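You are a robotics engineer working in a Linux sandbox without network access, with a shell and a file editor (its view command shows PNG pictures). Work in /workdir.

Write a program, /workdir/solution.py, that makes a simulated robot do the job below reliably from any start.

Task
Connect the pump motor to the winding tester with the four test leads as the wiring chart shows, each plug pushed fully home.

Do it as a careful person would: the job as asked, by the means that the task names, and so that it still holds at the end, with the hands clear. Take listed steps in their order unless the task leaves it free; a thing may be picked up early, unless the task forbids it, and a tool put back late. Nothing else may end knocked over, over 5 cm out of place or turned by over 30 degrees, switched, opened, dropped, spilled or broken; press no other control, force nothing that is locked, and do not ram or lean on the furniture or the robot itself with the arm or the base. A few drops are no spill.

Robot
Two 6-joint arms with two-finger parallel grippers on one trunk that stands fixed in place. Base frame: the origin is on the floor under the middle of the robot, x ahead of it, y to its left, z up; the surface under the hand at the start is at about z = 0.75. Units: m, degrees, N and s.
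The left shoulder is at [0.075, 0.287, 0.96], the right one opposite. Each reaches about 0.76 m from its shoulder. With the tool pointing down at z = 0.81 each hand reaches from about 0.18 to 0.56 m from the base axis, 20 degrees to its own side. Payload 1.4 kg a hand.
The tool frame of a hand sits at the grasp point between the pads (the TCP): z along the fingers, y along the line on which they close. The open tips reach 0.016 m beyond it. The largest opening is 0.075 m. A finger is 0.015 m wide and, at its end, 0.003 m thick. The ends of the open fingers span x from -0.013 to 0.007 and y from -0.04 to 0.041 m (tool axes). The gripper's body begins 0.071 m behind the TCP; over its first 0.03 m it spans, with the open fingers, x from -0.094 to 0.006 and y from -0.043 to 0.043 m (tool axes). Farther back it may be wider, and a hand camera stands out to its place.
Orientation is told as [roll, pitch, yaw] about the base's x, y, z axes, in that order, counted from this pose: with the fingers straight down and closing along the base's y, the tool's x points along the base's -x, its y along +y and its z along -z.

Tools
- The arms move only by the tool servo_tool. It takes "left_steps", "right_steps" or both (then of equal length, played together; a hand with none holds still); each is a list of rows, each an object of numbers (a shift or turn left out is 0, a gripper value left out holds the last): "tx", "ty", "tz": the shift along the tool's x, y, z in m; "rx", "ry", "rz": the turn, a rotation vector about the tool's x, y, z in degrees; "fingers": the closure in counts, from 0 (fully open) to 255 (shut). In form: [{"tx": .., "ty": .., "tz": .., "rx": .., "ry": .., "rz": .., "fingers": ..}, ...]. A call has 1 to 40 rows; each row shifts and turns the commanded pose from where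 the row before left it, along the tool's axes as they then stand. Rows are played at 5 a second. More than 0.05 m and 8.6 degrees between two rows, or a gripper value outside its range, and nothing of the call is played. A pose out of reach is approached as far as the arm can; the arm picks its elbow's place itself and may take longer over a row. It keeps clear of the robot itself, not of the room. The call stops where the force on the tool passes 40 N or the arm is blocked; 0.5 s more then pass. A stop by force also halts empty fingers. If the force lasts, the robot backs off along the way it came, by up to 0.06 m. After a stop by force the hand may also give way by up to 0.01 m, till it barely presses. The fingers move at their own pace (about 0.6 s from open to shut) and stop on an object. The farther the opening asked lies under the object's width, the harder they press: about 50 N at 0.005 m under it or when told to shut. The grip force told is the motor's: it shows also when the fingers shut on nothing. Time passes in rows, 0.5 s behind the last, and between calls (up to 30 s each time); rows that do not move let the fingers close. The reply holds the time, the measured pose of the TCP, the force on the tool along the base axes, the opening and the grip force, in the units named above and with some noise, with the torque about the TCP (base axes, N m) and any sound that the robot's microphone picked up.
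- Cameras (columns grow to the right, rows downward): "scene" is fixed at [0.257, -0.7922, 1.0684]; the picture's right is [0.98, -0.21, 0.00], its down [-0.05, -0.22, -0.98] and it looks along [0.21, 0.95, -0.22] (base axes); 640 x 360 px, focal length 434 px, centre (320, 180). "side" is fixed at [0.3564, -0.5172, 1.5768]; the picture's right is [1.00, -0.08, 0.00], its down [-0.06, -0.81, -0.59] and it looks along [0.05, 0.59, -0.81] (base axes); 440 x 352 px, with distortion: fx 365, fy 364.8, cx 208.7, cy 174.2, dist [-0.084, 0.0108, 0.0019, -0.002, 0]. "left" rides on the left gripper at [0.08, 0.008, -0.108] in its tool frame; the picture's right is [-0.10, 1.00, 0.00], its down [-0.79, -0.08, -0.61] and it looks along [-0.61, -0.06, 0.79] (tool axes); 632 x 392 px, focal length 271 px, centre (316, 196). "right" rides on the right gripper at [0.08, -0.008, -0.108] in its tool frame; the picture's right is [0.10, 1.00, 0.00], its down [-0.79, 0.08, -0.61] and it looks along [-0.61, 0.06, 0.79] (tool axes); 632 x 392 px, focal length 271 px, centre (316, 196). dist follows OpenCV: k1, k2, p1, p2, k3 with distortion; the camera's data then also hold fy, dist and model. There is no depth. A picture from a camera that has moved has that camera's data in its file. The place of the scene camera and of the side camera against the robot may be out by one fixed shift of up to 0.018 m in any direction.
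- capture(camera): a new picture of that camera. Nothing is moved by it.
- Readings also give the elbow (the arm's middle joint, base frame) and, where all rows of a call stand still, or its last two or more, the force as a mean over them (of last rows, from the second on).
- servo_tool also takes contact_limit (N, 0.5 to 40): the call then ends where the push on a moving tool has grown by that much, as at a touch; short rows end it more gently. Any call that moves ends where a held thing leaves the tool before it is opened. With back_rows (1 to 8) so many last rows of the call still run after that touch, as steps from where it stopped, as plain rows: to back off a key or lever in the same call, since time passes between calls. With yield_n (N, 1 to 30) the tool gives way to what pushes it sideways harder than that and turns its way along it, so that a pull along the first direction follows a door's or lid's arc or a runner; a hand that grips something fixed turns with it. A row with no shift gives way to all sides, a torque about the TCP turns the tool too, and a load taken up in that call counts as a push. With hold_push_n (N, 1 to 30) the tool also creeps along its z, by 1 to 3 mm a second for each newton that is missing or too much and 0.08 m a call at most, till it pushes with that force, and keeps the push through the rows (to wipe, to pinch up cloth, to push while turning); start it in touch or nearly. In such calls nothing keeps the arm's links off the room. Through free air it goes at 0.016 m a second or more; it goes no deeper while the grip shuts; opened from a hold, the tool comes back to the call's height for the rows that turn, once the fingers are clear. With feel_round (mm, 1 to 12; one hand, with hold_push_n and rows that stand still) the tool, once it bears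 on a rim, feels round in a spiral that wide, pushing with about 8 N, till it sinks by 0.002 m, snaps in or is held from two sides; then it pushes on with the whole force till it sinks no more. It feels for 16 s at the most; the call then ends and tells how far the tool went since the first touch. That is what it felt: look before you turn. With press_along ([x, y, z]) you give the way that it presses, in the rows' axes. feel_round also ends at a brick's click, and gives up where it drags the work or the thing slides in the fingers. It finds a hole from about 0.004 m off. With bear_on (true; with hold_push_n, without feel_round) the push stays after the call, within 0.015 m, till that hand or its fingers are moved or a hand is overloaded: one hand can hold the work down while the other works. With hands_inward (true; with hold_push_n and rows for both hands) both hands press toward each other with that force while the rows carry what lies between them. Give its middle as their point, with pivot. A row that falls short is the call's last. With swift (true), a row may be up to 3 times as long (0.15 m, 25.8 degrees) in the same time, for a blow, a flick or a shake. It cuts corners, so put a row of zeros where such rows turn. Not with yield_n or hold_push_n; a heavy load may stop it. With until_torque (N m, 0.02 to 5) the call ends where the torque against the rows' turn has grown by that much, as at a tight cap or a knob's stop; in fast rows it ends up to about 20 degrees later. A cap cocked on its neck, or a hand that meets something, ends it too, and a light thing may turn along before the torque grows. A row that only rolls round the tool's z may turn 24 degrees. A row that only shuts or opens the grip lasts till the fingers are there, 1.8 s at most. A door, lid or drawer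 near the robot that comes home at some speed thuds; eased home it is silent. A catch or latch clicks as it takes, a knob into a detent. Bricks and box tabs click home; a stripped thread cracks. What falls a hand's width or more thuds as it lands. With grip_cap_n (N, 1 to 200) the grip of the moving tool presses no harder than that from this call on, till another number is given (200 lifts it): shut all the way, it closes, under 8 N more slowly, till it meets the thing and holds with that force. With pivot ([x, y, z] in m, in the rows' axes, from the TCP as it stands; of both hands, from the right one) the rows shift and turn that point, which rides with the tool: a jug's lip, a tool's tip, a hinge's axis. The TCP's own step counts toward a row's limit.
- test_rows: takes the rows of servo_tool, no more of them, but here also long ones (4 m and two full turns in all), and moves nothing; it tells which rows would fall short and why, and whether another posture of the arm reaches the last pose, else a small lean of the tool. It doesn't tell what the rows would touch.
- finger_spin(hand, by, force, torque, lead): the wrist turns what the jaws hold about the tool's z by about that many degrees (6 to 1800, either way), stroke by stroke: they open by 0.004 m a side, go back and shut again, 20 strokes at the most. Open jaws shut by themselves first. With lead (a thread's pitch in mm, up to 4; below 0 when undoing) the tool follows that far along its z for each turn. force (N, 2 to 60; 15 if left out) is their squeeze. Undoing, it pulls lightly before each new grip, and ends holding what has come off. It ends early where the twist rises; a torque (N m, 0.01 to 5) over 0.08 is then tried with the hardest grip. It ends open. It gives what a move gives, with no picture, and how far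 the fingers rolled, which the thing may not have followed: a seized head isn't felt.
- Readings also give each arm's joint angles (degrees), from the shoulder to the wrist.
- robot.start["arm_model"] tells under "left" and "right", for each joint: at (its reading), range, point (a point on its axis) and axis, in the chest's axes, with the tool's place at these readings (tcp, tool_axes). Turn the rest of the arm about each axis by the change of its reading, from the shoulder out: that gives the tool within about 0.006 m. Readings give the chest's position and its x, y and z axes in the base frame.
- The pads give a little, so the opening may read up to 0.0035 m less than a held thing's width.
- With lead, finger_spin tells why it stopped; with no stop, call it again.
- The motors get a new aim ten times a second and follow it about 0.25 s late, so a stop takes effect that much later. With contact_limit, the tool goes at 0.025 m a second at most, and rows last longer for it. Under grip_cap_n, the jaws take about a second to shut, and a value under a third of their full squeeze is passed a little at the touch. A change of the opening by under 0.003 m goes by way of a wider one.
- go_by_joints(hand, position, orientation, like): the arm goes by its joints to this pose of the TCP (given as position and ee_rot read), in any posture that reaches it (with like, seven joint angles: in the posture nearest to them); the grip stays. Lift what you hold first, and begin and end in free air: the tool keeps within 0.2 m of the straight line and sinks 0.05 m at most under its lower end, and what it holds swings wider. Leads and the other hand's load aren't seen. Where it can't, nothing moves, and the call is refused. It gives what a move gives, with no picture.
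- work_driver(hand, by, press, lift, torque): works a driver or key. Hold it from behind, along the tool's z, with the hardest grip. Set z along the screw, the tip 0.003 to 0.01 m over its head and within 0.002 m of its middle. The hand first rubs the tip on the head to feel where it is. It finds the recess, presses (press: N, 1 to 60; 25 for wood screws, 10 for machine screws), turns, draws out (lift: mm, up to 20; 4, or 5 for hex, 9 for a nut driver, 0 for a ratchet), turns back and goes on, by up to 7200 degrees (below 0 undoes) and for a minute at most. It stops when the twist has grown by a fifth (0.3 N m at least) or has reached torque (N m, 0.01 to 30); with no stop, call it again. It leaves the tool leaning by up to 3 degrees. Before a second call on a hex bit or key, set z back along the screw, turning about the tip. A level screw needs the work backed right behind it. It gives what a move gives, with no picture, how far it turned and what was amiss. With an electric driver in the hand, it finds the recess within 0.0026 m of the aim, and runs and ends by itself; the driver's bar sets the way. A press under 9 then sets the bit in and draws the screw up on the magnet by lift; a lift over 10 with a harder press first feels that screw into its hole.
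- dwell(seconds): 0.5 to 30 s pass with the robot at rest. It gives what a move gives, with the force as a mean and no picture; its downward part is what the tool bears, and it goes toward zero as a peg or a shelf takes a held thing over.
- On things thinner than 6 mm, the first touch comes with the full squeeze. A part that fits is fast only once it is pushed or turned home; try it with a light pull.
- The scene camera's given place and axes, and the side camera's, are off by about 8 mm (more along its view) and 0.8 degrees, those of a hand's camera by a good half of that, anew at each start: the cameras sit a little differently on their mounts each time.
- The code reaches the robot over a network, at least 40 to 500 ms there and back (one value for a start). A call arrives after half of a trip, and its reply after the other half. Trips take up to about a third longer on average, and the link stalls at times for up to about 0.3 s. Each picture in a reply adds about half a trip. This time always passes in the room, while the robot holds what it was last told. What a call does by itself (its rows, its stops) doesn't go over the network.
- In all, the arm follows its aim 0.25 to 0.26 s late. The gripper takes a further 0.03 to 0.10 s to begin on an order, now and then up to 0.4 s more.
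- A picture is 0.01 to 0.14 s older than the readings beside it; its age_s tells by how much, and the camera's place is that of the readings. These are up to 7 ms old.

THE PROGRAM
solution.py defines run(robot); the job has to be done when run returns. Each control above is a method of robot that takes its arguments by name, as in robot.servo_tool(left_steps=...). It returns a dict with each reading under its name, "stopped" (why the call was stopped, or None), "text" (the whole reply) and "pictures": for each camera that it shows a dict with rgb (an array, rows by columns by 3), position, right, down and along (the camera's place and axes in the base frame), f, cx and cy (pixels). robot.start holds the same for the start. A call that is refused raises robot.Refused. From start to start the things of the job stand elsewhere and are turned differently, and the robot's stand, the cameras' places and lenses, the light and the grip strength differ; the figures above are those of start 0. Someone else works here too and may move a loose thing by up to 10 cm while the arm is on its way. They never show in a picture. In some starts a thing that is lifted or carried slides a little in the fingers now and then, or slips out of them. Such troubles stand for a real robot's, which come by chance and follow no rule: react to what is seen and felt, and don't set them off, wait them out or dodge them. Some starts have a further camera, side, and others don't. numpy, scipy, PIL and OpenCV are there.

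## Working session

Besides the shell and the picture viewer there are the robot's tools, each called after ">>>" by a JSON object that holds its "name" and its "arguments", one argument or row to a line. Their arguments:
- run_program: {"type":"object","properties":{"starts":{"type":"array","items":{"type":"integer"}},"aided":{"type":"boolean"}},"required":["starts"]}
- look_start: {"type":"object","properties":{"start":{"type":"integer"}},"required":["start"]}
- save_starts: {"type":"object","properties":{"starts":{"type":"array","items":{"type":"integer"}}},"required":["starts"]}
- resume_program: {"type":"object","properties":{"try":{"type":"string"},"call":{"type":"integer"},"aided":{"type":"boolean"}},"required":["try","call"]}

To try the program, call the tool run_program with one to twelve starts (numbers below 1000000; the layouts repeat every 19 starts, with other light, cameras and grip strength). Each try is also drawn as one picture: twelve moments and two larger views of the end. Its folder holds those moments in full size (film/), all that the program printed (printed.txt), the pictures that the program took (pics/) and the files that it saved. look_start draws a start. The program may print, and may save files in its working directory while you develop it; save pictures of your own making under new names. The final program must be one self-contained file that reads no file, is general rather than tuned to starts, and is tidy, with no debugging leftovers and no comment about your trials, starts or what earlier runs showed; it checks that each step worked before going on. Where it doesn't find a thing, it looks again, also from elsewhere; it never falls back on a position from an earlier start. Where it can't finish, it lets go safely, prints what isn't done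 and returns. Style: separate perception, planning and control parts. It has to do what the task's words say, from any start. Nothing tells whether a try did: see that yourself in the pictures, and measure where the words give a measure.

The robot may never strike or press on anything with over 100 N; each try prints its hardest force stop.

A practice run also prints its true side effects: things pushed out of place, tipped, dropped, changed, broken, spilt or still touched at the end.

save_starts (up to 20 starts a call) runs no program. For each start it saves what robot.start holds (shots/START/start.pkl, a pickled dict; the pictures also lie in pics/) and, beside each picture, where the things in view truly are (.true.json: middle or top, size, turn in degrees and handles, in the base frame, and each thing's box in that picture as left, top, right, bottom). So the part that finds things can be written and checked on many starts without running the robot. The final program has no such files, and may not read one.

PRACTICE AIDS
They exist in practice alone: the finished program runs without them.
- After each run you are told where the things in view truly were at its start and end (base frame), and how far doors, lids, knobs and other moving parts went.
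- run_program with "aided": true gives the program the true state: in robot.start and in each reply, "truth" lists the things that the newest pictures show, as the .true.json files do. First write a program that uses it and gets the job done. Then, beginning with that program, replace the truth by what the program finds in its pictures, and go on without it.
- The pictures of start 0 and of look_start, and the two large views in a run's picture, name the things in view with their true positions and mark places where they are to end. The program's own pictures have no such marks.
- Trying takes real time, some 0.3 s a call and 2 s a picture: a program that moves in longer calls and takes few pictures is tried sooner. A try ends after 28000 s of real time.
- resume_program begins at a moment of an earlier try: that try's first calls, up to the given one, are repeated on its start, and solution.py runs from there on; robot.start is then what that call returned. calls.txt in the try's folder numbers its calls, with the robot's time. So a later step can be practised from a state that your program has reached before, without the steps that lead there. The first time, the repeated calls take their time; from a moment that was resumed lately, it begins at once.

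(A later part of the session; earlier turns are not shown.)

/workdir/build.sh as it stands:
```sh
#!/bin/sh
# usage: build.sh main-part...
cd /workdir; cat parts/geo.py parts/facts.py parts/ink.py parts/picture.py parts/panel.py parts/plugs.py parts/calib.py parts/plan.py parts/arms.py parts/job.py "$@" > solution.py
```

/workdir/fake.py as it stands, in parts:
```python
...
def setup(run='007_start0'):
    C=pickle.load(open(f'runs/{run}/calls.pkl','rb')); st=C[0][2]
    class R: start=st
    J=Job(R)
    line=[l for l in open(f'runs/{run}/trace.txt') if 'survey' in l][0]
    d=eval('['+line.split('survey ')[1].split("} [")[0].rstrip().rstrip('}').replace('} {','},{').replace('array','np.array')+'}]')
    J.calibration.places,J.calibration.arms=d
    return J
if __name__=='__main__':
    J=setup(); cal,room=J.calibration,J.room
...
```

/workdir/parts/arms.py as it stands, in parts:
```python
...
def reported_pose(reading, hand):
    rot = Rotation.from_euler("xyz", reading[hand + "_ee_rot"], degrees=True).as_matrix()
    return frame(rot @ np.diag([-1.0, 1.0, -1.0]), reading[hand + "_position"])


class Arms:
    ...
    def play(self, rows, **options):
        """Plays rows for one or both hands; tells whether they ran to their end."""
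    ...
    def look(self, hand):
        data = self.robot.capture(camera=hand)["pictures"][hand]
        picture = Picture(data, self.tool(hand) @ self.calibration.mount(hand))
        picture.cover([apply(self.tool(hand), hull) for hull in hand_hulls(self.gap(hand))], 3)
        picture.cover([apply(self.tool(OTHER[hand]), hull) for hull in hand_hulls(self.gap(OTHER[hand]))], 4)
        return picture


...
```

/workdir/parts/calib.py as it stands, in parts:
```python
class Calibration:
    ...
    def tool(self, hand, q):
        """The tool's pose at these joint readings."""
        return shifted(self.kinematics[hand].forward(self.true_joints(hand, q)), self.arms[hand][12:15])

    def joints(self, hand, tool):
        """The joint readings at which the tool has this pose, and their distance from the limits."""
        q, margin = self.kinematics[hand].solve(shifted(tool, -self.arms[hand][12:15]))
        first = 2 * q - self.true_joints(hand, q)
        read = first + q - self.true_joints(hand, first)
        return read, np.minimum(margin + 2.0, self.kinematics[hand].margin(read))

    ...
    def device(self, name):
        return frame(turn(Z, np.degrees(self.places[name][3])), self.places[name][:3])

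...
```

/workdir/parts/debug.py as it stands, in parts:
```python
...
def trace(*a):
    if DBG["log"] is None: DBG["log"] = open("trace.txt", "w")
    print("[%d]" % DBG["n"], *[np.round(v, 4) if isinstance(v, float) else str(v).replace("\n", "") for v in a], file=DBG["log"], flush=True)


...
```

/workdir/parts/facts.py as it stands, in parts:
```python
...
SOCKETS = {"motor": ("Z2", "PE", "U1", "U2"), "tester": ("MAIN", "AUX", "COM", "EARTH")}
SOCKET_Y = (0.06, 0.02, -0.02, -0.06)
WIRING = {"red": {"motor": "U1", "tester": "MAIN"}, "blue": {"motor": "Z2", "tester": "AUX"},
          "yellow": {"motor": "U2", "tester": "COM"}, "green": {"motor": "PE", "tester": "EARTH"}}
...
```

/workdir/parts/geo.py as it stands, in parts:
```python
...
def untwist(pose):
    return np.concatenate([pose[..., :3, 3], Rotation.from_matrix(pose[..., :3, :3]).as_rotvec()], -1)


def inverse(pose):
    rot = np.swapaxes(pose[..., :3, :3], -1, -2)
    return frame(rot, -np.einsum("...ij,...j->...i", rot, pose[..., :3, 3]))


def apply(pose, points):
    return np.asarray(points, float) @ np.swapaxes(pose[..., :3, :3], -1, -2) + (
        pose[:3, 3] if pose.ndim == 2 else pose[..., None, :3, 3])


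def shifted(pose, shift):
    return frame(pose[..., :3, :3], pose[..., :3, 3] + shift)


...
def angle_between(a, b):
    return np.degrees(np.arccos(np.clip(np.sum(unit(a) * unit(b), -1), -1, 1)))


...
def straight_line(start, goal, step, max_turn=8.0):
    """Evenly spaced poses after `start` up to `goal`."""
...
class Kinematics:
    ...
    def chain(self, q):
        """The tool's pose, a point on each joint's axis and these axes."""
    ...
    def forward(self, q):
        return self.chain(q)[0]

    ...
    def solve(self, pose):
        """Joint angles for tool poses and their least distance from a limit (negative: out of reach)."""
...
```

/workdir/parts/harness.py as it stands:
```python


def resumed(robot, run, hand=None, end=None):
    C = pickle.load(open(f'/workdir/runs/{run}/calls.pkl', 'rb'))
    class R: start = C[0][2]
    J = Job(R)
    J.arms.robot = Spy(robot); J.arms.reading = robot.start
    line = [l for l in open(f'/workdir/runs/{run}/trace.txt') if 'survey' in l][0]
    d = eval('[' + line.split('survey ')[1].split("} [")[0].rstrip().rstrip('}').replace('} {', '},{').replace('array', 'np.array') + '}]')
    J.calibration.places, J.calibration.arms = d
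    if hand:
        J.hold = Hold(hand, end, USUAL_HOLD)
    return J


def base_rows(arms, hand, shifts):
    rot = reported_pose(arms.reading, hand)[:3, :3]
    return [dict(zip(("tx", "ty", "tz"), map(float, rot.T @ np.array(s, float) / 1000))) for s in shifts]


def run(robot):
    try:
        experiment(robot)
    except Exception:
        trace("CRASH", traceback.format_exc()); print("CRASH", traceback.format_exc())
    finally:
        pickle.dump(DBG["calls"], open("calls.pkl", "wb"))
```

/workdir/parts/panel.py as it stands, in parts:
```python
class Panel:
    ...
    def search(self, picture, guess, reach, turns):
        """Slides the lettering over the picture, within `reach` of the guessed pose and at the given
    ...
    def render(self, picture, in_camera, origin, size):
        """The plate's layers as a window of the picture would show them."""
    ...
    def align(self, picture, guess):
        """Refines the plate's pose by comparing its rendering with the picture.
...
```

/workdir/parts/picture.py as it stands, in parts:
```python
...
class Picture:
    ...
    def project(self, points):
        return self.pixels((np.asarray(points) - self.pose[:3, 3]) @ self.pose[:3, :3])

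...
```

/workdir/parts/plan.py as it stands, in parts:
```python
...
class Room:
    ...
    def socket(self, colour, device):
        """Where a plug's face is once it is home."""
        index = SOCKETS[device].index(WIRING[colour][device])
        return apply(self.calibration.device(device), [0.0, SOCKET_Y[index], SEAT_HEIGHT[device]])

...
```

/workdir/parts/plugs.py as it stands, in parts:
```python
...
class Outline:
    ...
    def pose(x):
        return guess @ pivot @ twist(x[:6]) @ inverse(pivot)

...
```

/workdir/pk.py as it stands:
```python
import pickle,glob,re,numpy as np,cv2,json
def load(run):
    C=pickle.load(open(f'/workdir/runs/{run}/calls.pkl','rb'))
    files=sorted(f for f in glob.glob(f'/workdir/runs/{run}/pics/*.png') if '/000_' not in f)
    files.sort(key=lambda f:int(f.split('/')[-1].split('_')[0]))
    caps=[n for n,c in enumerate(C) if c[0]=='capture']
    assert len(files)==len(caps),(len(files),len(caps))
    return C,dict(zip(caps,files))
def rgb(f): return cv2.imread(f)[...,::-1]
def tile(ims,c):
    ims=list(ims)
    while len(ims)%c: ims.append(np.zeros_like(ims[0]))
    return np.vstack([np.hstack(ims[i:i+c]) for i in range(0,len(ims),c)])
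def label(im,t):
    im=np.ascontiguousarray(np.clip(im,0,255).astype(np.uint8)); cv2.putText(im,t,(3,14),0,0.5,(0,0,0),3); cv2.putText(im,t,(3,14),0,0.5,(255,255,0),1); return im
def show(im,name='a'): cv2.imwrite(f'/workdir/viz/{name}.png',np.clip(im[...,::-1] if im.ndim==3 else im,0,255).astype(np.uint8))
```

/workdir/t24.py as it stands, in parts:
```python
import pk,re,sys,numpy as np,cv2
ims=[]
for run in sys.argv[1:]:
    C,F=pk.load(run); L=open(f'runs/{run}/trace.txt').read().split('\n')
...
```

```bash
cd /workdir && for s in 0 1 2 3; do tail -1 runs/009_start$s/trace.txt; grep -o " t [0-9.]*" runs/009_start$s/trace.txt | tail -1; stat -c '%y' runs/009_start$s/trace.txt runs/009_start$s/pics/00[12]_*.png | cut -c12-19| tr '\n' ' '; echo; done; for d in runs/00[1-8]*; do echo $d $(stat -c '%y' $d/film.png | cut -c12-19) $(tail -1 $d/calls.txt | cut -c1-60); done; ps aux --sort=-%cpu | head; free -g; sed -n 128,146p runs/009_start3/trace.txt | cut -c1-250
```

```text
[548] END 2996.1469 93.6218
 t 1359.8
14:51:56 00:00:00 
[387] END 2152.7738 89.4198
 t 809.1
14:37:48 00:00:00 
[620] END 3599.9552 107.8569
 t 1460.5
15:02:00 00:00:00 
[571] END 1907.0364 82.354
 t 1010.2
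14:33:47 00:00:00 
runs/002_start0 00:00:00 9 15.2 s capture
runs/003_start0 00:00:00 39 45.5 s capture
runs/004_start0 00:00:00 5 9.0 s capture
runs/005_start0 00:00:00 18 23.9 s capture
runs/006_start0 00:00:00 91 107.7 s servo_tool
runs/006_start22 00:00:00 91 125.7 s servo_tool
runs/006_start26 00:00:00 91 89.8 s servo_tool
runs/006_start33 00:00:00 91 88.9 s servo_tool
runs/007_start0 00:00:00 101 159.3 s servo_tool
runs/007_start26 00:00:00 31 42.9 s servo_tool
runs/008_start0 00:00:00 101 164.2 s capture
USER       PID %CPU %MEM    VSZ   RSS TTY      STAT START   TIME COMMAND
root         1  0.2  0.3  65428 13260 ?        S<Ll 12:25   0:25 /process_api --firecracker-init --addr 0.0.0.0:2024 --max-ws-buffer-size 32768 --block-local-connections --log-vsock-port 5002 --control-vsock-port 5001 --listen-vsock-port 2024 --tcp-readiness-only --auth-required
root      1828  0.2  0.0      0     0 ?        I    13:13   0:17 [kdamond.0]
root      2848  0.0  0.0      0     0 ?        I    14:33   0:00 [kworker/0:2-events]
root      2847  0.0  0.0      0     0 ?        I    14:30   0:00 [kworker/1:2-events]
root        15  0.0  0.0      0     0 ?        I    12:25   0:00 [rcu_preempt]
root        38  0.0  0.0      0     0 ?        S    12:25   0:00 [kcompactd0]
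root        40  0.0  0.0      0     0 ?        SN   12:25   0:00 [khugepaged]
               total        used        free      shared  buff/cache   available
Mem:               3           0           3           0           0           3
Swap:              0           0           0
[72] loose blue [ 0.3739 -0.0803  0.7566] 106.6223 1.5851
[72] loose yellow [ 0.3628 -0.0068  0.7564] -128.2382 1.5422
[72] loose green [ 0.4318 -0.1934  0.7565] 101.8767 1.5283
[72] loose green [ 0.4792 -0.1895  0.7562] 99.9737 1.4009
[72] STEP 4.9277 ('red', 'motor') left [ 0.5012 -0.0341  0.7566] (array([0.3074, 0.0294, 0.7565]), np.float64(-140.0))
[73]   servo ['right'] 7  t 116.8 [([0.2775, -0.3341, 1.0002], [0.7, 0.4, 0.8], 0.0749)]  
[74]   servo ['left'] 19  t 121.5 [([0.4993, -0.0286, 0.8062], [-3.0, 4.0, 0.5], 0.0304)]  
[75]   capture left []
[75] hover [ 0.5009 -0.0356  0.7568] -127.7699 [-0.0003 -0.0016  0.    ]
[76]   servo ['left'] 1  t 122.8 [([0.4978, -0.03, 0.793], [1.9, -2.7, 0.2], 0.0304)]  
[77]   servo ['left'] 1  t 123.8 [([0.4966, -0.0301, 0.7896], [-0.3, 1.3, 0.7], 0.0304)]  
[78]   servo ['left'] 7 {'contact_limit': 5} t 124.9 [([0.497, -0.0304, 0.7888], [2.2, -1.3, -0.8], 0.0304)] stopped in row 2 (left hand): the force on the tool changed by as much as was asked; the commanded p 
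[78] touch 0.0158 [0.0001 0.0004 0.0158]
[78] SETBACK a finger came down on something
[79]   servo ['right'] 1  t 125.9 [([0.2764, -0.3334, 1.0002], [0.6, 0.5, 1.1], 0.0749)]  
[80]   servo ['left'] 23  t 131.7 [([0.2802, 0.3414, 0.9963], [0.6, 0.2, -0.1], 0.0304)]  
[81]   servo ['left', 'right'] 7  t 133.8 [([0.3095, 0.1369, 0.965], [-0.7, 1.4, -2.0], 0.0749), ([0.305, -0.1341, 0.9739], [1.1, 0.1, 0.9], 0.0749)]  
[82]   capture left []
[83]   capture right []
```

```bash
cd /workdir && python3 - <<'EOF'
import re,numpy as np
for s in range(4):
    L=open(f'runs/009_start{s}/trace.txt').read().split('\n'); out=''
    for l in L:
        m=re.match(r'\[(\d+)\] (\w+)',l)
        if not m: continue
        k=m[2]
        if k=='STEP':
            print(out); out=f"{s} {m[1]:>3} "+re.search(r"\('.*?'\)",l)[0].replace("'","")[1:-1].ljust(14)+(' L' if ' left ' in l else ' R')+(' dir' if l.endswith('False') else ' lay'); nh=0
        if k=='touch': v=l.split()[2]; out+=' touch '+(v if v=='None' else '%+.0f'%(float(v)*1000))
        if k=='hold':
            nh+=1
            v=[float(x) for x in re.findall(r'-?\d+\.\d*(?:e-?\d+)?',l.split('hold')[1])]
            if nh<=2: out+=' | gap %.1f d(%+.0f %+.0f %+.0f) r(%+.0f %+.0f) a%.2f'%(v[0]*1000,v[1]*1000,v[2]*1000,v[3]*1000,np.degrees(v[4]),np.degrees(v[5]),v[8])
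        if k=='SETBACK': out+=' !! '+l.split('SETBACK')[1]
    print(out)
EOF
```

```text
0  23 red, motor     R dir touch +7 | gap 13.3 d(-1 -0 -1) r(+7 -4) a0.99 | gap 13.3 d(+0 -1 +1) r(-3 +2) a0.73 !!  the plug does not go in
0  79 red, motor     L dir touch +5 | gap 13.7 d(-0 +1 +0) r(+6 +0) a0.99 | gap 13.7 d(+0 -2 +0) r(-1 +0) a0.78
0 130 red, tester    L dir touch +4 | gap 13.7 d(-1 -0 -3) r(+3 -0) a0.99 | gap 13.7 d(+0 -1 +0) r(+1 +0) a0.84
0 160 yellow, motor  L dir touch +1 | gap 13.7 d(-1 +0 -1) r(+7 -0) a0.99 | gap 13.7 d(+0 -1 +1) r(-3 +1) a0.92
0 187 yellow, tester L dir touch +4 | gap 13.7 d(-4 -0 +1) r(+6 -7) a0.98 | gap 13.7 d(+1 -0 +1) r(+1 +2) a0.98 !!  the hand was stopped
0 216 blue, tester   R dir touch +1 | gap 14.1 d(+0 +0 -0) r(+3 -0) a0.99 | gap 14.1 d(-0 -3 +1) r(+1 +0) a0.83 !!  the plug does not go in
0 272 blue, tester   R dir touch +0 | gap 12.5 d(+0 +1 -1) r(+6 +0) a0.99 | gap 12.2 d(-1 -0 -0) r(+1 -1) a0.96
0 299 blue, motor    R lay touch -2 | gap 13.7 d(-0 -1 +0) r(+15 -2) a0.99
0 319 blue, motor    L dir touch +1 | gap 13.7 d(-0 -0 +0) r(+6 +0) a0.99 | gap 13.7 d(-0 +0 +0) r(-6 -0) a0.67
0 346 green, tester  L dir touch +4 | gap 13.7 d(+1 -2 +1) r(+1 +3) a0.86 | gap 13.7 d(-0 -1 -1) r(+2 -1) a0.60 !!  the plug does not go in
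0 407 green, tester  L dir touch +0 | gap 13.7 d(-0 +0 +0) r(+9 +0) a0.98 | gap 13.7 d(+0 -2 +1) r(-3 -0) a0.72 !!  the plug does not go in
0 470 green, motor   L dir touch +0 | gap 13.7 d(-1 -4 -0) r(+4 -1) a0.92 | gap 13.7 d(-0 -4 -0) r(+5 -0) a0.69
0 496 green, tester  R dir touch +1 | gap 13.7 d(-1 -3 +2) r(+4 -2) a0.87 | gap 13.7 d(+1 -2 +1) r(-3 +1) a0.73

1  23 red, motor     R dir touch +4 | gap 13.3 d(-0 -1 -1) r(+8 -1) a0.98 | gap 13.3 d(+0 -1 +1) r(-4 +1) a0.95 !!  the plug does not go in
1  77 red, motor     R dir touch +1 !!  the plug has slipped out
1  93 yellow, motor  L dir touch +4 | gap 13.7 d(-1 +0 -0) r(+5 +0) a0.99 | gap 13.7 d(+1 +2 -0) r(-1 +1) a0.98
1 120 yellow, tester L dir !!  the plug cannot be gripped
1 128 yellow, tester L dir !!  the plug cannot be gripped
1 136 blue, tester   R dir touch +7 !!  a finger came down on something
1 147 blue, tester   R dir touch +3 | gap 13.7 d(+0 +1 -1) r(+7 -1) a0.99 | gap 13.7 d(-0 -2 +1) r(-1 -0) a0.91
1 175 blue, motor    L dir touch +2 | gap 12.2 d(-1 +1 -3) r(+10 -4) a0.99 | gap 12.2 d(+1 +1 +2) r(-8 +4) a0.99 !!  the plug does not go in
1 233 blue, motor    R dir touch +1 | gap 12.2 d(+0 +2 -1) r(+7 +0) a1.00 | gap 12.2 d(-0 +1 +0) r(-2 -0) a0.99
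1 261 green, tester  R dir touch +2 | gap 13.7 d(+0 -1 -0) r(+5 -1) a0.98 | gap 13.7 d(-0 -2 -0) r(+3 +0) a0.63
1 303 green, motor   R dir touch -0 | gap 13.7 d(+1 +1 +0) r(+5 +1) a0.99 | gap 13.7 d(-0 -0 -0) r(-1 +2) a0.61
1 331 yellow, tester L dir touch +1 | gap 12.2 d(-1 -1 +0) r(+8 -0) a0.98 | gap 12.2 d(+0 +1 -0) r(-3 +2) a0.99

2  23 red, motor     L dir touch +7 | gap 13.7 d(-0 -0 -0) r(+4 -0) a0.98 | gap 13.7 d(+0 -2 +2) r(-6 -1) a0.79 !!  the plug does not go in
2  77 red, motor     L dir touch +12 !!  a finger came down on something
2  89 red, tester    L dir touch +5 | gap 12.0 d(+0 -0 +1) r(+5 +1) a0.98 | gap 12.0 d(-0 +1 -1) r(+4 +2) a0.95 !!  the plug does not go in
2 143 red, tester    L dir touch +3 | gap 12.2 d(-0 +1 -0) r(+6 +1) a0.98 | gap 12.0 d(+0 +2 -1) r(+3 +1) a0.96 !!  the plug does not go in
2 202 yellow, motor  L dir touch +7 !!  a finger came down on something
2 214 yellow, motor  L dir touch +8 !!  a finger came down on something
2 227 yellow, tester L dir touch +7 !!  a finger came down on something
2 239 yellow, tester L dir touch +7 !!  a finger came down on something
2 251 blue, tester   R dir touch +3 | gap 13.7 d(+1 +1 -0) r(+6 -0) a0.99 | gap 13.7 d(-0 -2 +3) r(-1 -0) a0.69
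2 292 blue, motor    R dir touch +1 | gap 14.1 d(+1 +1 -2) r(+3 +1) a0.99 | gap 13.9 d(-0 +1 -0) r(-3 -0) a0.68
2 318 green, tester  R dir touch -0 | gap 13.7 d(+1 +1 -1) r(+2 +1) a0.99 | gap 13.7 d(-0 -0 +1) r(-7 -1) a0.58
2 345 green, motor   R dir touch -1 | gap 12.0 d(+1 -0 +2) r(+9 -0) a0.73 | gap 12.0 d(-0 -1 -0) r(+4 +1) a0.96
2 392 red, motor     R dir touch +0 | gap 12.0 d(+0 +0 -0) r(+7 -2) a0.99 | gap 12.0 d(-0 +0 +0) r(-5 -1) a0.96
2 430 red, tester    R lay !!  the plug does not stay put
2 441 red, tester    L lay touch -2 | gap 13.7 d(+1 -1 -0) r(+16 +1) a0.99
2 463 red, tester    R dir touch +1 | gap 13.7 d(+1 +2 +1) r(+3 +1) a1.00 | gap 13.7 d(-0 -0 +0) r(-2 -1) a0.79
2 503 yellow, motor  L dir touch -1 | gap 13.7 d(+0 +1 -0) r(+6 +0) a0.99 | gap 13.7 d(+1 -1 +1) r(+3 +1) a0.89
2 554 yellow, tester L lay touch None | gap 14.1 d(-1 +1 -1) r(-3 -1) a0.97
2 573 yellow, tester R dir touch -1 | gap 14.1 d(+0 -0 -1) r(+7 +0) a0.99 | gap 13.9 d(+0 -1 +0) r(+1 +0) a0.96

3  23 red, motor     R lay touch +6 !!  the grip is not on the plug
3  42 yellow, motor  R dir touch +6 | gap 13.6 d(+0 +0 -0) r(+6 -0) a0.99 | gap 13.6 d(+1 +0 +1) r(-4 +2) a0.82
3  72 red, motor     L lay touch +16 !!  a finger came down on something
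3  83 yellow, tester L dir touch +5 | gap 13.6 d(-1 +0 +0) r(+7 -1) a0.99 !!  the plug sits badly in the fingers
3 105 red, tester    L lay touch +3 | gap 13.3 d(+1 -1 -3) r(-4 +4) a0.85
3 127 red, tester    R dir touch +10 !!  a finger came down on something
3 139 red, tester    R dir touch +9 !!  a finger came down on something
3 151 yellow, tester L dir touch +13 !!  a finger came down on something
3 163 blue, tester   R dir touch +0 | gap 14.0 d(+0 +0 -0) r(+6 +0) a0.99 | gap 14.0 d(-0 -2 +1) r(-2 -0) a0.68
3 191 blue, motor    R dir touch -2 | gap 13.6 d(+0 +1 +0) r(+4 +0) a0.99 !!  the plug sits badly in the fingers
3 210 blue, motor    R dir touch -1 | gap 11.9 d(+0 +0 +1) r(+8 +0) a1.00 !!  the plug sits badly in the fingers
3 230 green, tester  R dir touch -0 | gap 13.6 d(+0 -2 -0) r(+4 +1) a0.97 | gap 13.6 d(+0 -6 +0) r(+7 -1) a0.51
3 270 green, motor   R dir !!  the plug cannot be gripped
3 278 green, motor   R lay touch +1 !!  the plug has slipped out
3 291 red, motor     R dir touch +7 !!  a finger came down on something
3 303 red, motor     R dir touch +8 !!  a finger came down on something
3 314 red, tester    R dir touch +8 !!  a finger came down on something
3 325 red, tester    L dir touch +7 !!  a finger came down on something
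3 337 yellow, tester L dir touch +10 !!  a finger came down on something
3 349 yellow, tester L dir touch +12 !!  a finger came down on something
3 362 blue, motor    R dir touch -1 | gap 13.6 d(+0 +2 +0) r(+3 +0) a0.99 !!  the plug sits badly in the fingers
3 381 blue, motor    R lay touch -2 | gap 13.6 d(+0 -2 +0) r(+14 +0) a0.99
3 401 blue, motor    R lay touch -2 | gap 13.6 d(+0 -1 +1) r(+16 -0) a0.99
3 421 blue, motor    R dir touch -0 | gap 13.6 d(+1 +2 +2) r(+4 +1) a0.99 !!  the plug sits badly in the fingers
3 439 green, motor   R dir touch +20 !!  a finger came down on something
3 451 green, motor   R lay touch -3 | gap 13.6 d(-0 -1 +2) r(+1 +0) a0.98
3 470 green, motor   R dir touch -1 | gap 13.6 d(+0 +1 +2) r(+2 +0) a0.99 | gap 13.6 d(-1 -4 -1) r(+9 -0) a0.54 !!  the plug sits badly in the fingers
3 492 red, motor     R dir touch +8 !!  a finger came down on something
3 504 red, motor     L dir touch +7 !!  a finger came down on something
3 516 red, tester    L dir touch +6 | gap 11.5 d(-2 -0 -3) r(+12 -4) a0.97 | gap 11.5 d(+1 -3 +0) r(+7 +1) a0.94 !!  the plug does not go in
```

```bash
cd /workdir && ./build.sh parts/debug.py && cat >> fake.py <<'EOF'


import pk,re
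class Replay:
    """pictures of a run, posed by the calibration of its survey"""
    def __init__(s,run):
        s.run=run; s.J=setup(run); s.C,s.F=pk.load(run); s.L=open(f'runs/{run}/trace.txt').read().split('\n')
        P=s.J.calibration.places
        my=np.round(P['motor'][1]/0.05)*0.05; mx=np.round((P['motor'][0]-0.002)/0.05)*0.05+0.002
        s.true={'motor':np.array([mx,my,0.7978]),'tester':np.array([mx+0.0072,my-0.3,0.804])}
    def at(s,n):
        s.J.arms.reading=[c[2] for c in s.C[:n+1] if c[0]!='capture'][-1]
    def shot(s,n):
        s.at(n); hand=s.C[n][1]['camera']; data=dict(s.C[n][2]['pictures'][hand]); data['rgb']=pk.rgb(s.F[n])
        class R:
            def capture(self,camera): return {'pictures':{hand:data}}
        s.J.arms.robot=R(); return s.J.arms.look(hand)
    def events(s):
        end=hand=None
        for l in s.L:
            m=re.match(r'\[(\d+)\] (\w+)',l)
            if not m: continue
            if m[2]=='STEP': end=eval(re.search(r"\('.*?'\)",l)[0]); hand='left' if ' left ' in l else 'right'
            yield int(m[1]),m[2],hand,end,l
    def truth(s,n,end):
        sock=s.true[end[1]]+[0,SOCKET_Y[SOCKETS[end[1]].index(WIRING[end[0]][end[1]])],0]
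        T=[t for t in s.C[n][2].get('truth',[]) if t['name']==end[0]+' test plug']
        if not T: return None
        t=min(T,key=lambda t:np.linalg.norm(np.array(t['centre'])-sock)); return np.array(t['centre'])-sock,t['tilt'],t['yaw']
EOF
python3 - <<'EOF'
s=open('/workdir/fake.py').read()
i=s.index("if __name__=='__main__':"); j=s.index("\n\nimport pk,re")
open('/workdir/fake.py','w').write(s[:i]+s[j:]+"\n\n"+s[i:j])
EOF
cat > t26.py <<'EOF'
from fake import *
np.set_printoptions(precision=1,suppress=True,linewidth=220,sign='+',floatmode='fixed')
ims=[]
for run in sys.argv[1:]:
    R=Replay(run); cal=R.J.calibration
    for n,k,hand,end,l in R.events():
        if k!='hold': continue
        p=R.shot(n); plate=cal.device(end[1]); cam=apply(inverse(plate),p.pose[:3,3]); sock=R.J.room.socket(*end)
        if np.linalg.norm(R.J.arms.tool(hand)[:3,3]-sock)>0.11: continue
        el=90-angle_between(p.pose[:3,3]-sock,Z)
        t=time.time(); f=R.J.panels[end[1]].align(p,plate)
        o=''
        if f: o=(round(f[2],2),untwist(inverse(plate)@p.pose@f[0])*np.r_[[1000]*3,[57.3]*3])
        print(run,n,end,hand,'el %.0f'%el,'d %.0f'%(1000*np.linalg.norm(p.pose[:3,3]-sock)),*o,round(time.time()-t,2))
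EOF
python3 t26.py 009_start0 009_start2
```

```text
009_start0 36 ('red', 'motor') right el 21 d 205 0.97 [+2.2 -1.5 +1.0 +0.3 +0.3 -0.3] 0.38
009_start0 45 ('red', 'motor') right el 10 d 148 0.74 [-0.8 +0.9 -3.3 -0.1 +0.5 +0.2] 0.79
009_start0 60 ('red', 'motor') right el 11 d 147 0.68 [-1.6 +0.5 -3.7 -0.1 +1.1 +0.3] 0.78
009_start0 92 ('red', 'motor') left el 21 d 200 0.92 [+0.1 +0.2 -0.5 -0.1 +0.3 -0.2] 0.38
009_start0 101 ('red', 'motor') left el 9 d 140 0.55 [-2.5 -0.2 -3.0 -0.2 +0.7 -1.6] 0.63
009_start0 113 ('red', 'motor') left el 9 d 140 0.58 [-1.9 +0.7 -2.3 +0.2 +0.8 -0.2] 0.7
009_start0 142 ('red', 'tester') left el 17 d 197 0.95 [+0.1 -0.7 +2.2 -0.3 +0.3 -0.0] 0.28
009_start0 172 ('yellow', 'motor') left el 21 d 202 0.91 [+0.3 -0.1 -0.6 -0.1 +0.3 -0.0] 0.37
009_start0 200 ('yellow', 'tester') left el 19 d 200 0.95 [+0.0 -1.2 +2.0 -0.5 +0.4 -0.2] 0.26
009_start0 209 ('yellow', 'tester') left el 10 d 153 0.93 [-1.2 -1.1 -0.5 -0.2 +2.3 -0.4] 0.36
009_start0 230 ('blue', 'tester') right el 21 d 203 0.95 [+0.7 -0.1 +0.2 +0.2 +0.6 -0.2] 0.37
009_start0 239 ('blue', 'tester') right el 16 d 151 0.94 [-1.1 +2.4 +0.4 +0.2 +1.0 +0.3] 0.67
009_start0 249 ('blue', 'tester') right el 13 d 152 0.81 [-2.2 -0.7 -0.5 -0.9 +0.1 -2.2] 0.63
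009_start0 284 ('blue', 'tester') right el 23 d 207 0.96 [+1.5 -2.2 -0.1 +0.1 +0.2 -0.4] 0.33
009_start0 331 ('blue', 'motor') left el 16 d 198 0.83 [+1.0 +2.0 -0.6 -0.0 +0.1 -0.0] 0.29
009_start0 361 ('green', 'tester') left el 15 d 198 -0.25 [-9.8 -4.3 +1.0 -2.2 +0.3 -4.3] 0.38
009_start0 373 ('green', 'tester') left el 4 d 143 -0.28 [-15.2  +0.1  -0.0  -1.1  -1.1  -1.0] 0.6
009_start0 387 ('green', 'tester') left el 6 d 146 -0.29 [-14.8  -2.7  +0.2  -1.5  -2.7  -3.2] 0.66
009_start0 420 ('green', 'tester') left el 20 d 200 0.95 [+1.6 +0.9 +2.1 -0.3 +0.2 +0.2] 0.48
009_start0 428 ('green', 'tester') left el 3 d 136 0.01
009_start0 443 ('green', 'tester') left el -7 d 134 0.15
009_start0 482 ('green', 'motor') left el 19 d 204 0.75 [+0.3 +1.8 -1.0 -0.1 +0.4 +0.0] 0.29
009_start0 509 ('green', 'tester') right el 22 d 210 0.95 [+1.0 -2.1 +0.6 -0.0 +0.5 -0.6] 0.3
009_start0 517 ('green', 'tester') right el 14 d 155 0.92 [-0.7 -2.2 -1.8 -0.1 +1.4 -0.4] 0.39
009_start2 36 ('red', 'motor') left el 21 d 198 0.95 [-1.2 -0.5 -0.8 -0.1 +0.4 -0.0] 0.37
009_start2 45 ('red', 'motor') left el 9 d 144 0.59 [-2.2 +0.6 -2.6 +0.0 +0.8 +0.2] 0.58
009_start2 55 ('red', 'motor') left el 12 d 146 -0.15 [+23.8  -0.0  -3.1  +0.1  -3.9  -0.5] 0.54
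009_start2 102 ('red', 'tester') left el 20 d 198 0.98 [-2.5 -2.8 -1.8 -0.0 +0.5 +0.1] 0.31
009_start2 112 ('red', 'tester') left el 16 d 147 -0.2 [-1.0 -0.9 -4.0 -0.5 +6.5 -2.5] 0.46
009_start2 122 ('red', 'tester') left el 18 d 147 -0.21 [+1.4 -0.7 -4.5 -0.3 +6.9 -1.9] 0.5
009_start2 155 ('red', 'tester') left el 22 d 204 0.98 [-2.6 -2.9 -1.8 -0.1 +0.6 +0.1] 0.3
009_start2 167 ('red', 'tester') left el 17 d 141 0.97 [-2.9 -3.6 -0.4 -0.0 +0.6 +0.3] 0.51
009_start2 177 ('red', 'tester') left el 16 d 140 0.94 [-4.8 -5.4 +0.8 -0.1 +0.6 -0.0] 0.46
009_start2 263 ('blue', 'tester') right el 21 d 213 0.98 [+0.9 +1.1 +0.3 -0.0 +0.2 -0.0] 0.32
009_start2 276 ('blue', 'tester') right el 13 d 157 0.97 [-0.3 -1.3 -1.3 -0.2 +1.4 -0.2] 0.58
009_start2 304 ('blue', 'motor') right el 18 d 211 0.9 [+1.6 +1.2 -2.1 -0.1 +0.3 -0.1] 0.43
009_start2 331 ('green', 'tester') right el 18 d 214 0.97 [+0.7 +1.2 +0.4 -0.1 +0.8 -0.3] 0.23
009_start2 357 ('green', 'motor') right el 19 d 216 0.74 [+0.9 +2.3 -2.0 +0.1 +0.2 -0.0] 0.29
009_start2 366 ('green', 'motor') right el 12 d 154 0.31 [+1.9 +2.0 +0.5 +0.1 +0.1 -0.1] 0.43
009_start2 377 ('green', 'motor') right el 12 d 159 0.52 [-0.1 +3.6 -1.5 -0.1 +0.5 +0.4] 0.61
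009_start2 404 ('red', 'motor') right el 22 d 214 0.85 [+0.5 +2.6 -1.6 +0.1 +0.3 +0.1] 0.31
009_start2 414 ('red', 'motor') right el -2 d 150 0.01
009_start2 478 ('red', 'tester') right el 19 d 215 0.92 [+0.6 +0.2 +0.1 +0.0 +0.6 -0.0] 0.28
009_start2 487 ('red', 'tester') right el 6 d 154 -0.3 [-7.7 +1.8 -0.0 -0.9 -3.3 +3.7] 0.42
009_start2 515 ('yellow', 'motor') left el 23 d 200 0.93 [-1.6 -0.8 -1.5 -0.1 +0.4 +0.1] 0.4
009_start2 527 ('yellow', 'motor') left el 15 d 144 0.71 [-1.2 -1.3 -1.7 -0.1 +0.5 +0.1] 0.76
009_start2 536 ('yellow', 'motor') left el 14 d 146 0.69 [-2.2 -0.8 -2.9 -0.0 +0.7 -0.0] 0.77
009_start2 585 ('yellow', 'tester') right el 18 d 213 0.92 [+1.4 -0.4 +0.6 -0.1 +1.3 -0.3] 0.24
009_start2 594 ('yellow', 'tester') right el 12 d 160 0.89 [+0.0 -0.5 -1.9 -0.0 +3.1 -0.1] 0.46
```

```bash
cd /workdir && cat > t27.py <<'EOF'
from fake import *
ims=[]
for run,ns in (('009_start0',(36,45,101,482,209)),('009_start2',(357,366,527,112,594))):
    R=Replay(run); cal=R.J.calibration
    for n,k,hand,end,l in R.events():
        if k!='hold' or n not in ns: continue
        p=R.shot(n); plate=cal.device(end[1]); P=R.J.panels[end[1]]; f=P.align(p,plate)
        c=p.project(R.J.room.socket(*end)).astype(int); o=np.clip(c-[130,35],0,p.size-[260,60]); 
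        lay=P.render(p,f[0],o,np.array([260,60])); im=p.rgb[o[1]:o[1]+60,o[0]:o[0]+260]
        mod=np.dstack([255-200*np.clip(lay[...,0],0,1)-100*lay[...,1]]*3)*(0.6+0.4*lay[...,2:3])
        mix=im.copy(); mix[...,1]=mod[...,0]
        ims.append(pk.label(cv2.resize(np.vstack([im[::-1,::-1],mix[::-1,::-1]]),None,fx=3,fy=3,interpolation=cv2.INTER_CUBIC),f'{n} {f[2]:.2f}'))
pk.show(pk.tile(ims,2))
EOF
python3 t27.py
```

```text
(no output)
```

View /workdir/viz/a.png

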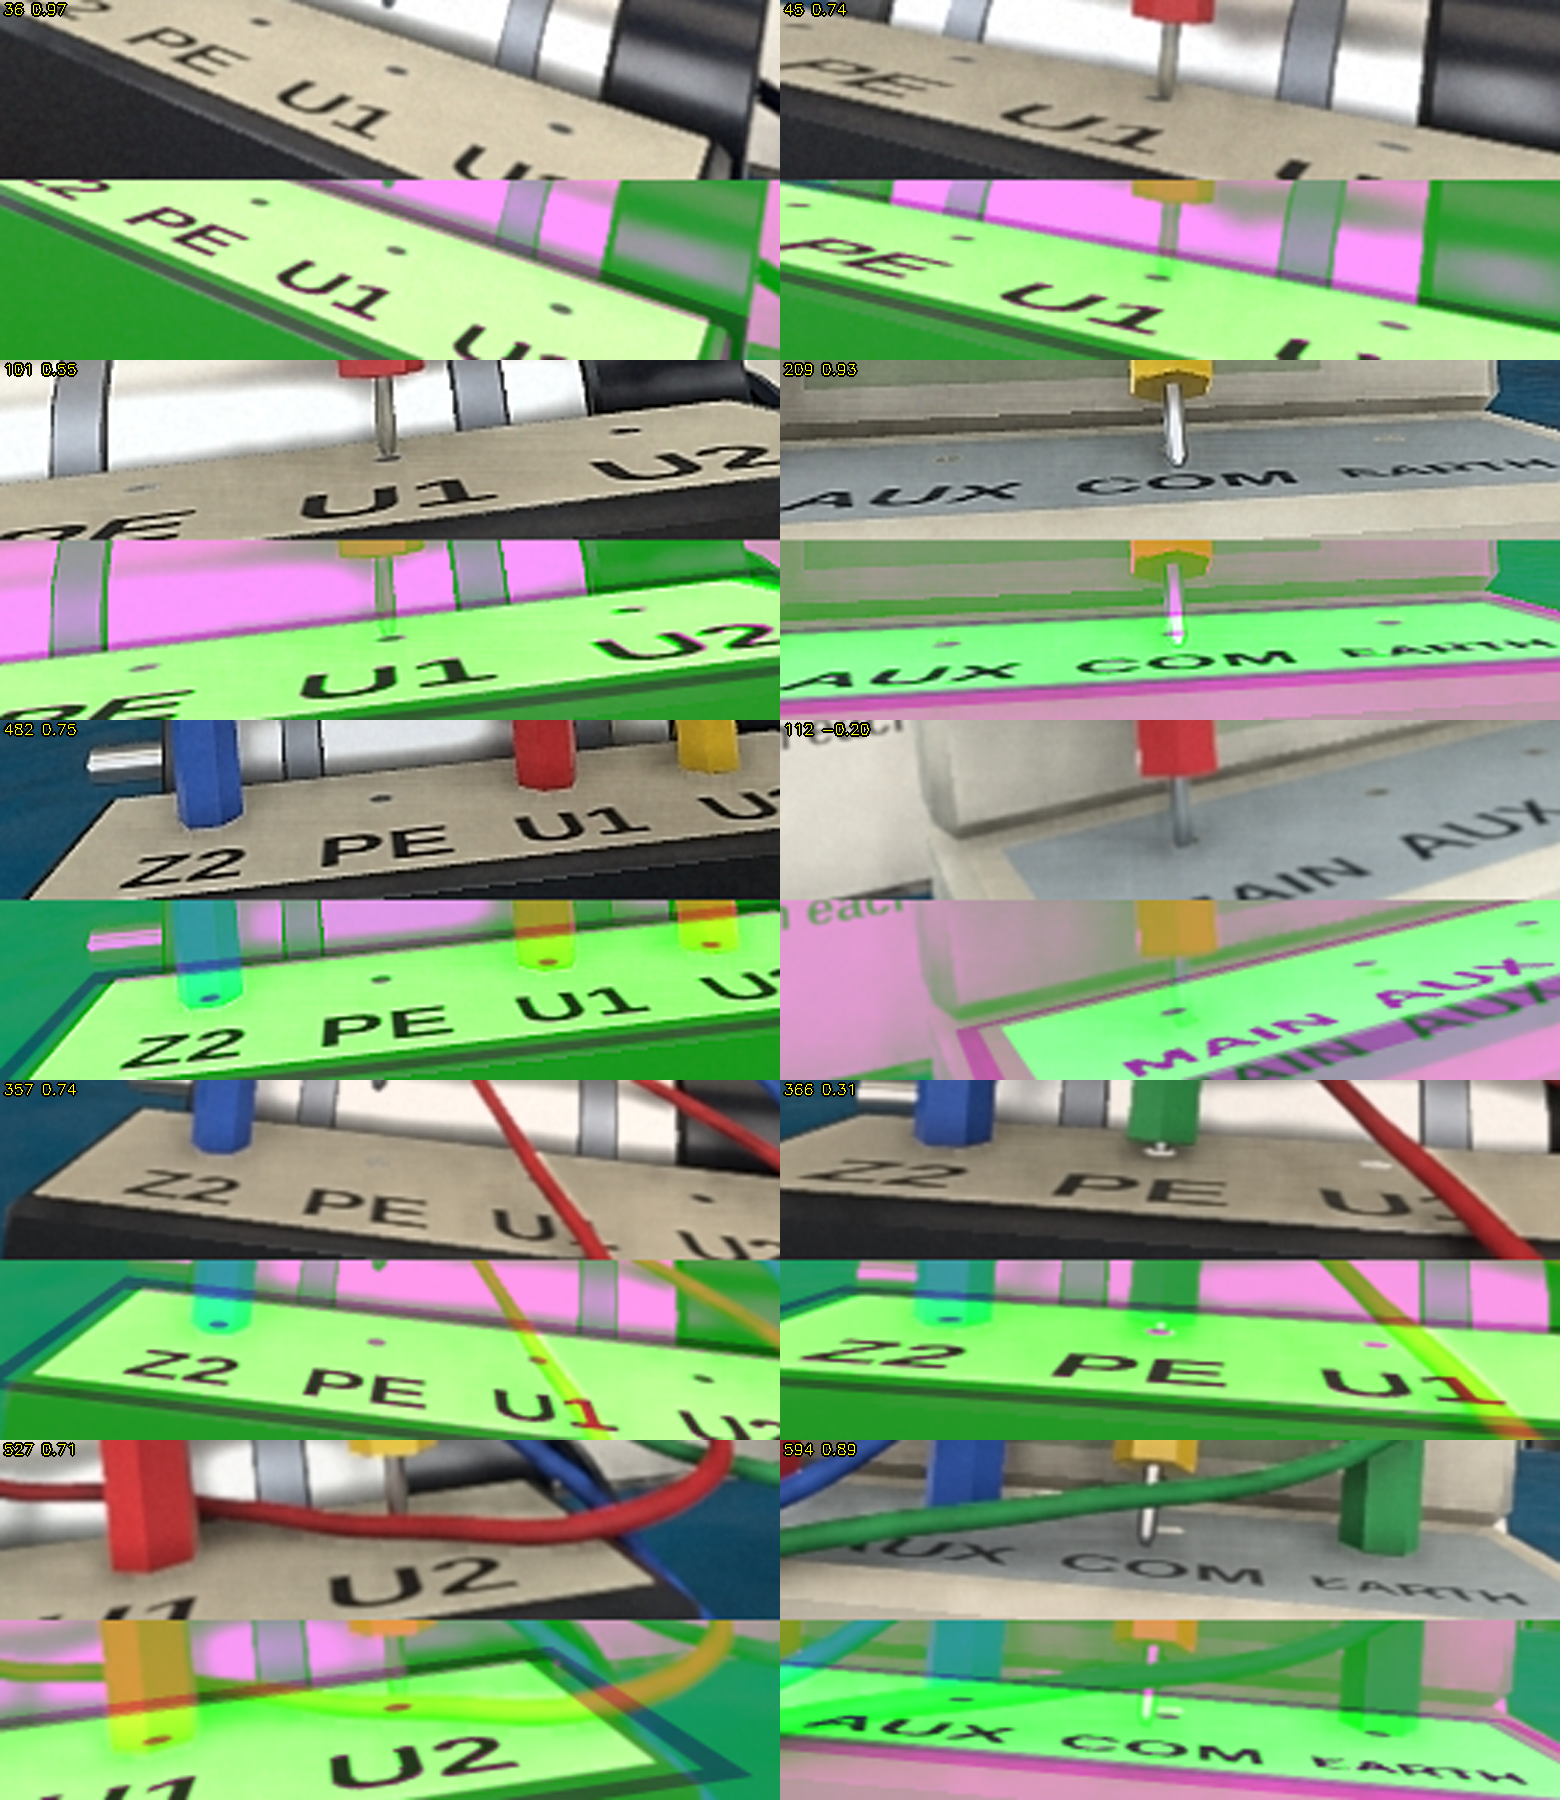

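```bash
cd /workdir && cat > x2.py <<'EOF'


def experiment(robot):
    J = resumed(robot, '009_start3', 'right', ('yellow', 'motor')); A = J.arms; h = 'right'; K = A.kinematics[h]
    np.set_printoptions(precision=1, sign='+', floatmode='fixed')
    p0 = reported_pose(A.reading, h); q0 = A.joints(h); cmd = p0.copy()
    tool, pts, axes = K.chain(q0)
    Jv = np.cross(axes, tool[:3, 3] - pts)
    def go(goal, tag):
        nonlocal cmd
        poses = np.concatenate([[cmd], straight_line(cmd, goal, 0.02, 6.0)])
        steps = untwist(inverse(poses[:-1]) @ poses[1:]) * np.r_[[1.0] * 3, [180 / np.pi] * 3]
        rows = [dict(zip(("tx", "ty", "tz", "rx", "ry", "rz"), map(float, s))) for s in steps]
        ok = A.play({h: rows + [{"tx": 0.0}] * 3}); cmd = goal if ok else reported_pose(A.reading, h)
        b = reported_pose(A.reading, h); r = A.reading; q = A.joints(h)
        t2, p2, a2 = K.chain(q); F = np.array(r.get(h + '_mean force', r[h + '_wrist_force'])); M = np.array(r[h + '_moment'])
        tau = np.cross(a2, t2[:3, 3] - p2) @ F + a2 @ M
        print(tag, 'cmd', (goal - p0)[:3, 3] * 1000, 'meas', (b - p0)[:3, 3] * 1000, 'rot', np.degrees(Rotation.from_matrix(b[:3, :3] @ p0[:3, :3].T).as_rotvec()),
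              'F', F, 'dq', K.solve(goal)[0] - q, 'tau', np.round(tau * 10), r['stopped'] or '')
    go(p0, 'zero')
    gains = np.array([80, 80, 80, 10, 10, 10.0])
    for f in (5, 10, 15, 20, 10, 0):
        go(K.forward(q0 + np.degrees(Jv @ [0, 0, -f] / gains)), 'ff %d' % f)
    for d in (20, 40, 0):
        go(shifted(p0, -d / 1000 * Z), 'down')
    for v in (Y * 15, -Y * 15, X * 10, -X * 10, 0 * X):
        go(shifted(p0, v / 1000), 'side')
    down = [float(v) for v in -p0[2, :3]]
    for f, n in ((20, 8), (1, 10)):
        A.play({h: [{"tx": 0.0}] * n}, hold_push_n=f, press_along=down); r = A.reading; b = reported_pose(r, h)
        print('hold', f, (b - p0)[:3, 3] * 1000, np.degrees(Rotation.from_matrix(b[:3, :3] @ p0[:3, :3].T).as_rotvec()), r[h + '_wrist_force'], r.get(h + '_mean force'), r['stopped'], r['clock'])
        A.play({h: [{"tx": 0.0}] * 3}); r = A.reading; b = reported_pose(r, h)
        print('after', f, (b - p0)[:3, 3] * 1000, r[h + '_wrist_force'], r.get(h + '_mean force'), r['stopped'])
EOF
./build.sh parts/debug.py parts/harness.py x2.py
```

```text
(no output)
```

>>> {"name": "resume_program", "arguments": {
  "try": "009_start3",
  "call": 63,
  "aided": true
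}}

```text
start 3: the program ran to its end; ended at 132 s after 19 calls; force stops 2, the hardest at 47 N; side effects: wt yellow lead a is still touched; picture: runs/011_start3/film.png
truly, at the start (base frame, m): red test lead middle [0.438, 0.112, 0.753]; red test plug middle [0.461, -0.006, 0.756], turned 147.0 degrees; red test plug middle [0.498, -0.03, 0.756], turned 147.0 degrees; blue test lead middle [0.39, -0.252, 0.753]; blue test plug middle [0.323, -0.101, 0.756], turned 16.0 degrees; blue test plug middle [0.365, -0.089, 0.756], turned 16.0 degrees; yellow test lead middle [0.274, 0.139, 0.733]; yellow test plug middle [0.311, -0.02, 0.756], turned -156.0 degrees; yellow test plug middle [0.351, -0.001, 0.756], turned -155.0 degrees; green test lead middle [0.476, -0.359, 0.753]; green test plug middle [0.422, -0.203, 0.756], turned 11.0 degrees; green test plug middle [0.466, -0.194, 0.756], turned 11.0 degrees
truly, at the end (base frame, m): red test lead middle [0.439, 0.111, 0.753]; red test plug middle [0.461, -0.006, 0.756], turned 147.0 degrees; red test plug middle [0.496, -0.028, 0.756], turned 141.0 degrees; blue test lead middle [0.39, -0.252, 0.753]; blue test plug middle [0.323, -0.101, 0.756], turned 16.0 degrees; blue test plug middle [0.365, -0.089, 0.756], turned 16.0 degrees; yellow test lead middle [0.487, 0.147, 0.79]; yellow test plug middle [0.554, 0.09, 0.808], turned 26.0 degrees; yellow test plug middle [0.356, 0.001, 0.757], turned 141.0 degrees; green test lead middle [0.476, -0.359, 0.753]; green test plug middle [0.422, -0.203, 0.756], turned 11.0 degrees; green test plug middle [0.466, -0.194, 0.756], turned 11.0 degrees; wiring chart middle [0.803, -0.083, 0.883], turned -91.0 degrees
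l passed its limit at 43 N (the readings are from after the stop); the commanded pose is now the measured one
ff 20 cmd [ -89.2  -68.5 -139.6] meas [+2.4 -0.9 -4.9] rot [+1.4 -6.5 -2.4] F [-10.1  -2.0 +10.6] dq [ -0.9  +8.2  -0.5 +27.4 -12.1  +0.8] tau [+29.0 -49.0 -14.0  -1.0  +5.0  -1.0] stopped in row 8 (right hand): the force on the tool passed its limit at 47 N (the readings are from after the stop); the commanded pose is now the measured one
ff 10 cmd [-40.3 -29.8 -76.5] meas [ -1.2  -6.1 -20.6] rot [-1.8 -1.6 -1.4] F [-11.2  -1.4 +32.2] dq [ -0.4  +2.1  +0.7 +11.9  -6.5  +0.7] tau [ +35.0 -177.0  -91.0  -29.0  +19.0   -0.0] 
ff 0 cmd [-0.0 -0.0 -0.0] meas [+3.9 -0.6 -2.1] rot [+0.7 -0.4 -0.4] F [-0.8 +1.5 +5.0] dq [+0.3 -0.6 +0.2 +0.9 +0.0 -0.2] tau [+10.0 -32.0 -21.0  -9.0  +2.0  +1.0] 
down cmd [ +0.0  +0.0 -20.0] meas [+3.8 -1.0 -6.5] rot [-0.5 -1.9 -0.8] F [-12.9  -2.5 +19.6] dq [-0.2 +0.9 +0.1 +0.5 -1.9 +0.9] tau [ +37.0 -100.0  -41.0   -8.0   +9.0   -2.0] 
down cmd [ +0.0  +0.0 -40.0] meas [ +6.5  -2.4 -13.6] rot [-1.7 -4.7 -2.5] F [-21.5  -3.8 +28.4] dq [-0.7 +1.6 -0.0 +1.7 -5.4 +1.8] tau [ +63.0 -141.0  -54.0  -10.0  +16.0   -3.0] 
down cmd [+0.0 +0.0 +0.0] meas [+6.1 +0.1 -2.0] rot [+0.3 -0.9 -0.4] F [-0.5 +0.5 +3.7] dq [+0.3 -1.1 +1.0 +1.1 -0.4 +0.3] tau [ +4.0 -25.0 -17.0  -8.0  +4.0  +0.0] 
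side cmd [ +0.0 +15.0  +0.0] meas [+3.7 +4.8 -2.6] rot [-1.9 -0.2 -1.5] F [-4.0 -5.2 +6.7] dq [+0.5 -0.5 +0.5 -0.9 -1.7 +0.4] tau [-10.0 -33.0 -10.0  +0.0 +12.0  -2.0] 
side cmd [ +0.0 -15.0  +0.0] meas [+6.3 -3.5 -1.4] rot [+3.1 -0.5 +1.2] F [+2.8 +5.9 +2.3] dq [+0.2 -1.3 +1.4 +2.1 +2.3 -0.5] tau [+19.0 -24.0 -28.0 -16.0  -4.0  +2.0] 
side cmd [+10.0  +0.0  +0.0] meas [+7.5 -1.2 -3.2] rot [-1.0 +1.4 +0.3] F [-12.5  -3.1 +12.1] dq [+0.0 -0.4 +1.1 -2.3 +0.4 +0.1] tau [+32.0 -59.0 -17.0  +2.0  +6.0  -1.0] 
side cmd [-10.0  +0.0  +0.0] meas [+1.6 +1.8 -1.1] rot [+2.4 -1.3 -0.2] F [+8.9 +3.8 -0.8] dq [+0.9 -1.1 +0.6 +3.1 +1.0 -0.1] tau [-16.0 -10.0 -23.0 -16.0  +1.0  +2.0] 
side cmd [+0.0 +0.0 +0.0] meas [+4.7 +0.0 -2.1] rot [+1.0 +0.0 -0.1] F [-3.4 -2.5 +5.8] dq [+0.5 -0.6 +0.7 +0.5 +0.8 -0.3] tau [ +1.0 -30.0 -12.0  -2.0  +6.0  -1.0] 
hold 20 [+5.5 -1.2 -7.1] [-0.7 -2.2 -1.0] [-12.7, -2.1, 20.3] [-10.48, -2.2, 17.17] None 126.6
after 20 [+5.6 -1.2 -7.1] [-12.8, -2.4, 20.1] [-13.35, -2.64, 19.83] None
hold 1 [+5.5 +0.0 -1.9] [+0.4 -0.5 -0.1] [0.3, 0.6, 3.7] [-2.63, 0.64, 6.08] None 130.7
after 1 [+5.4 +0.0 -1.9] [-0.5, 0.5, 4.0] [-0.36, 0.94, 3.83] None
```

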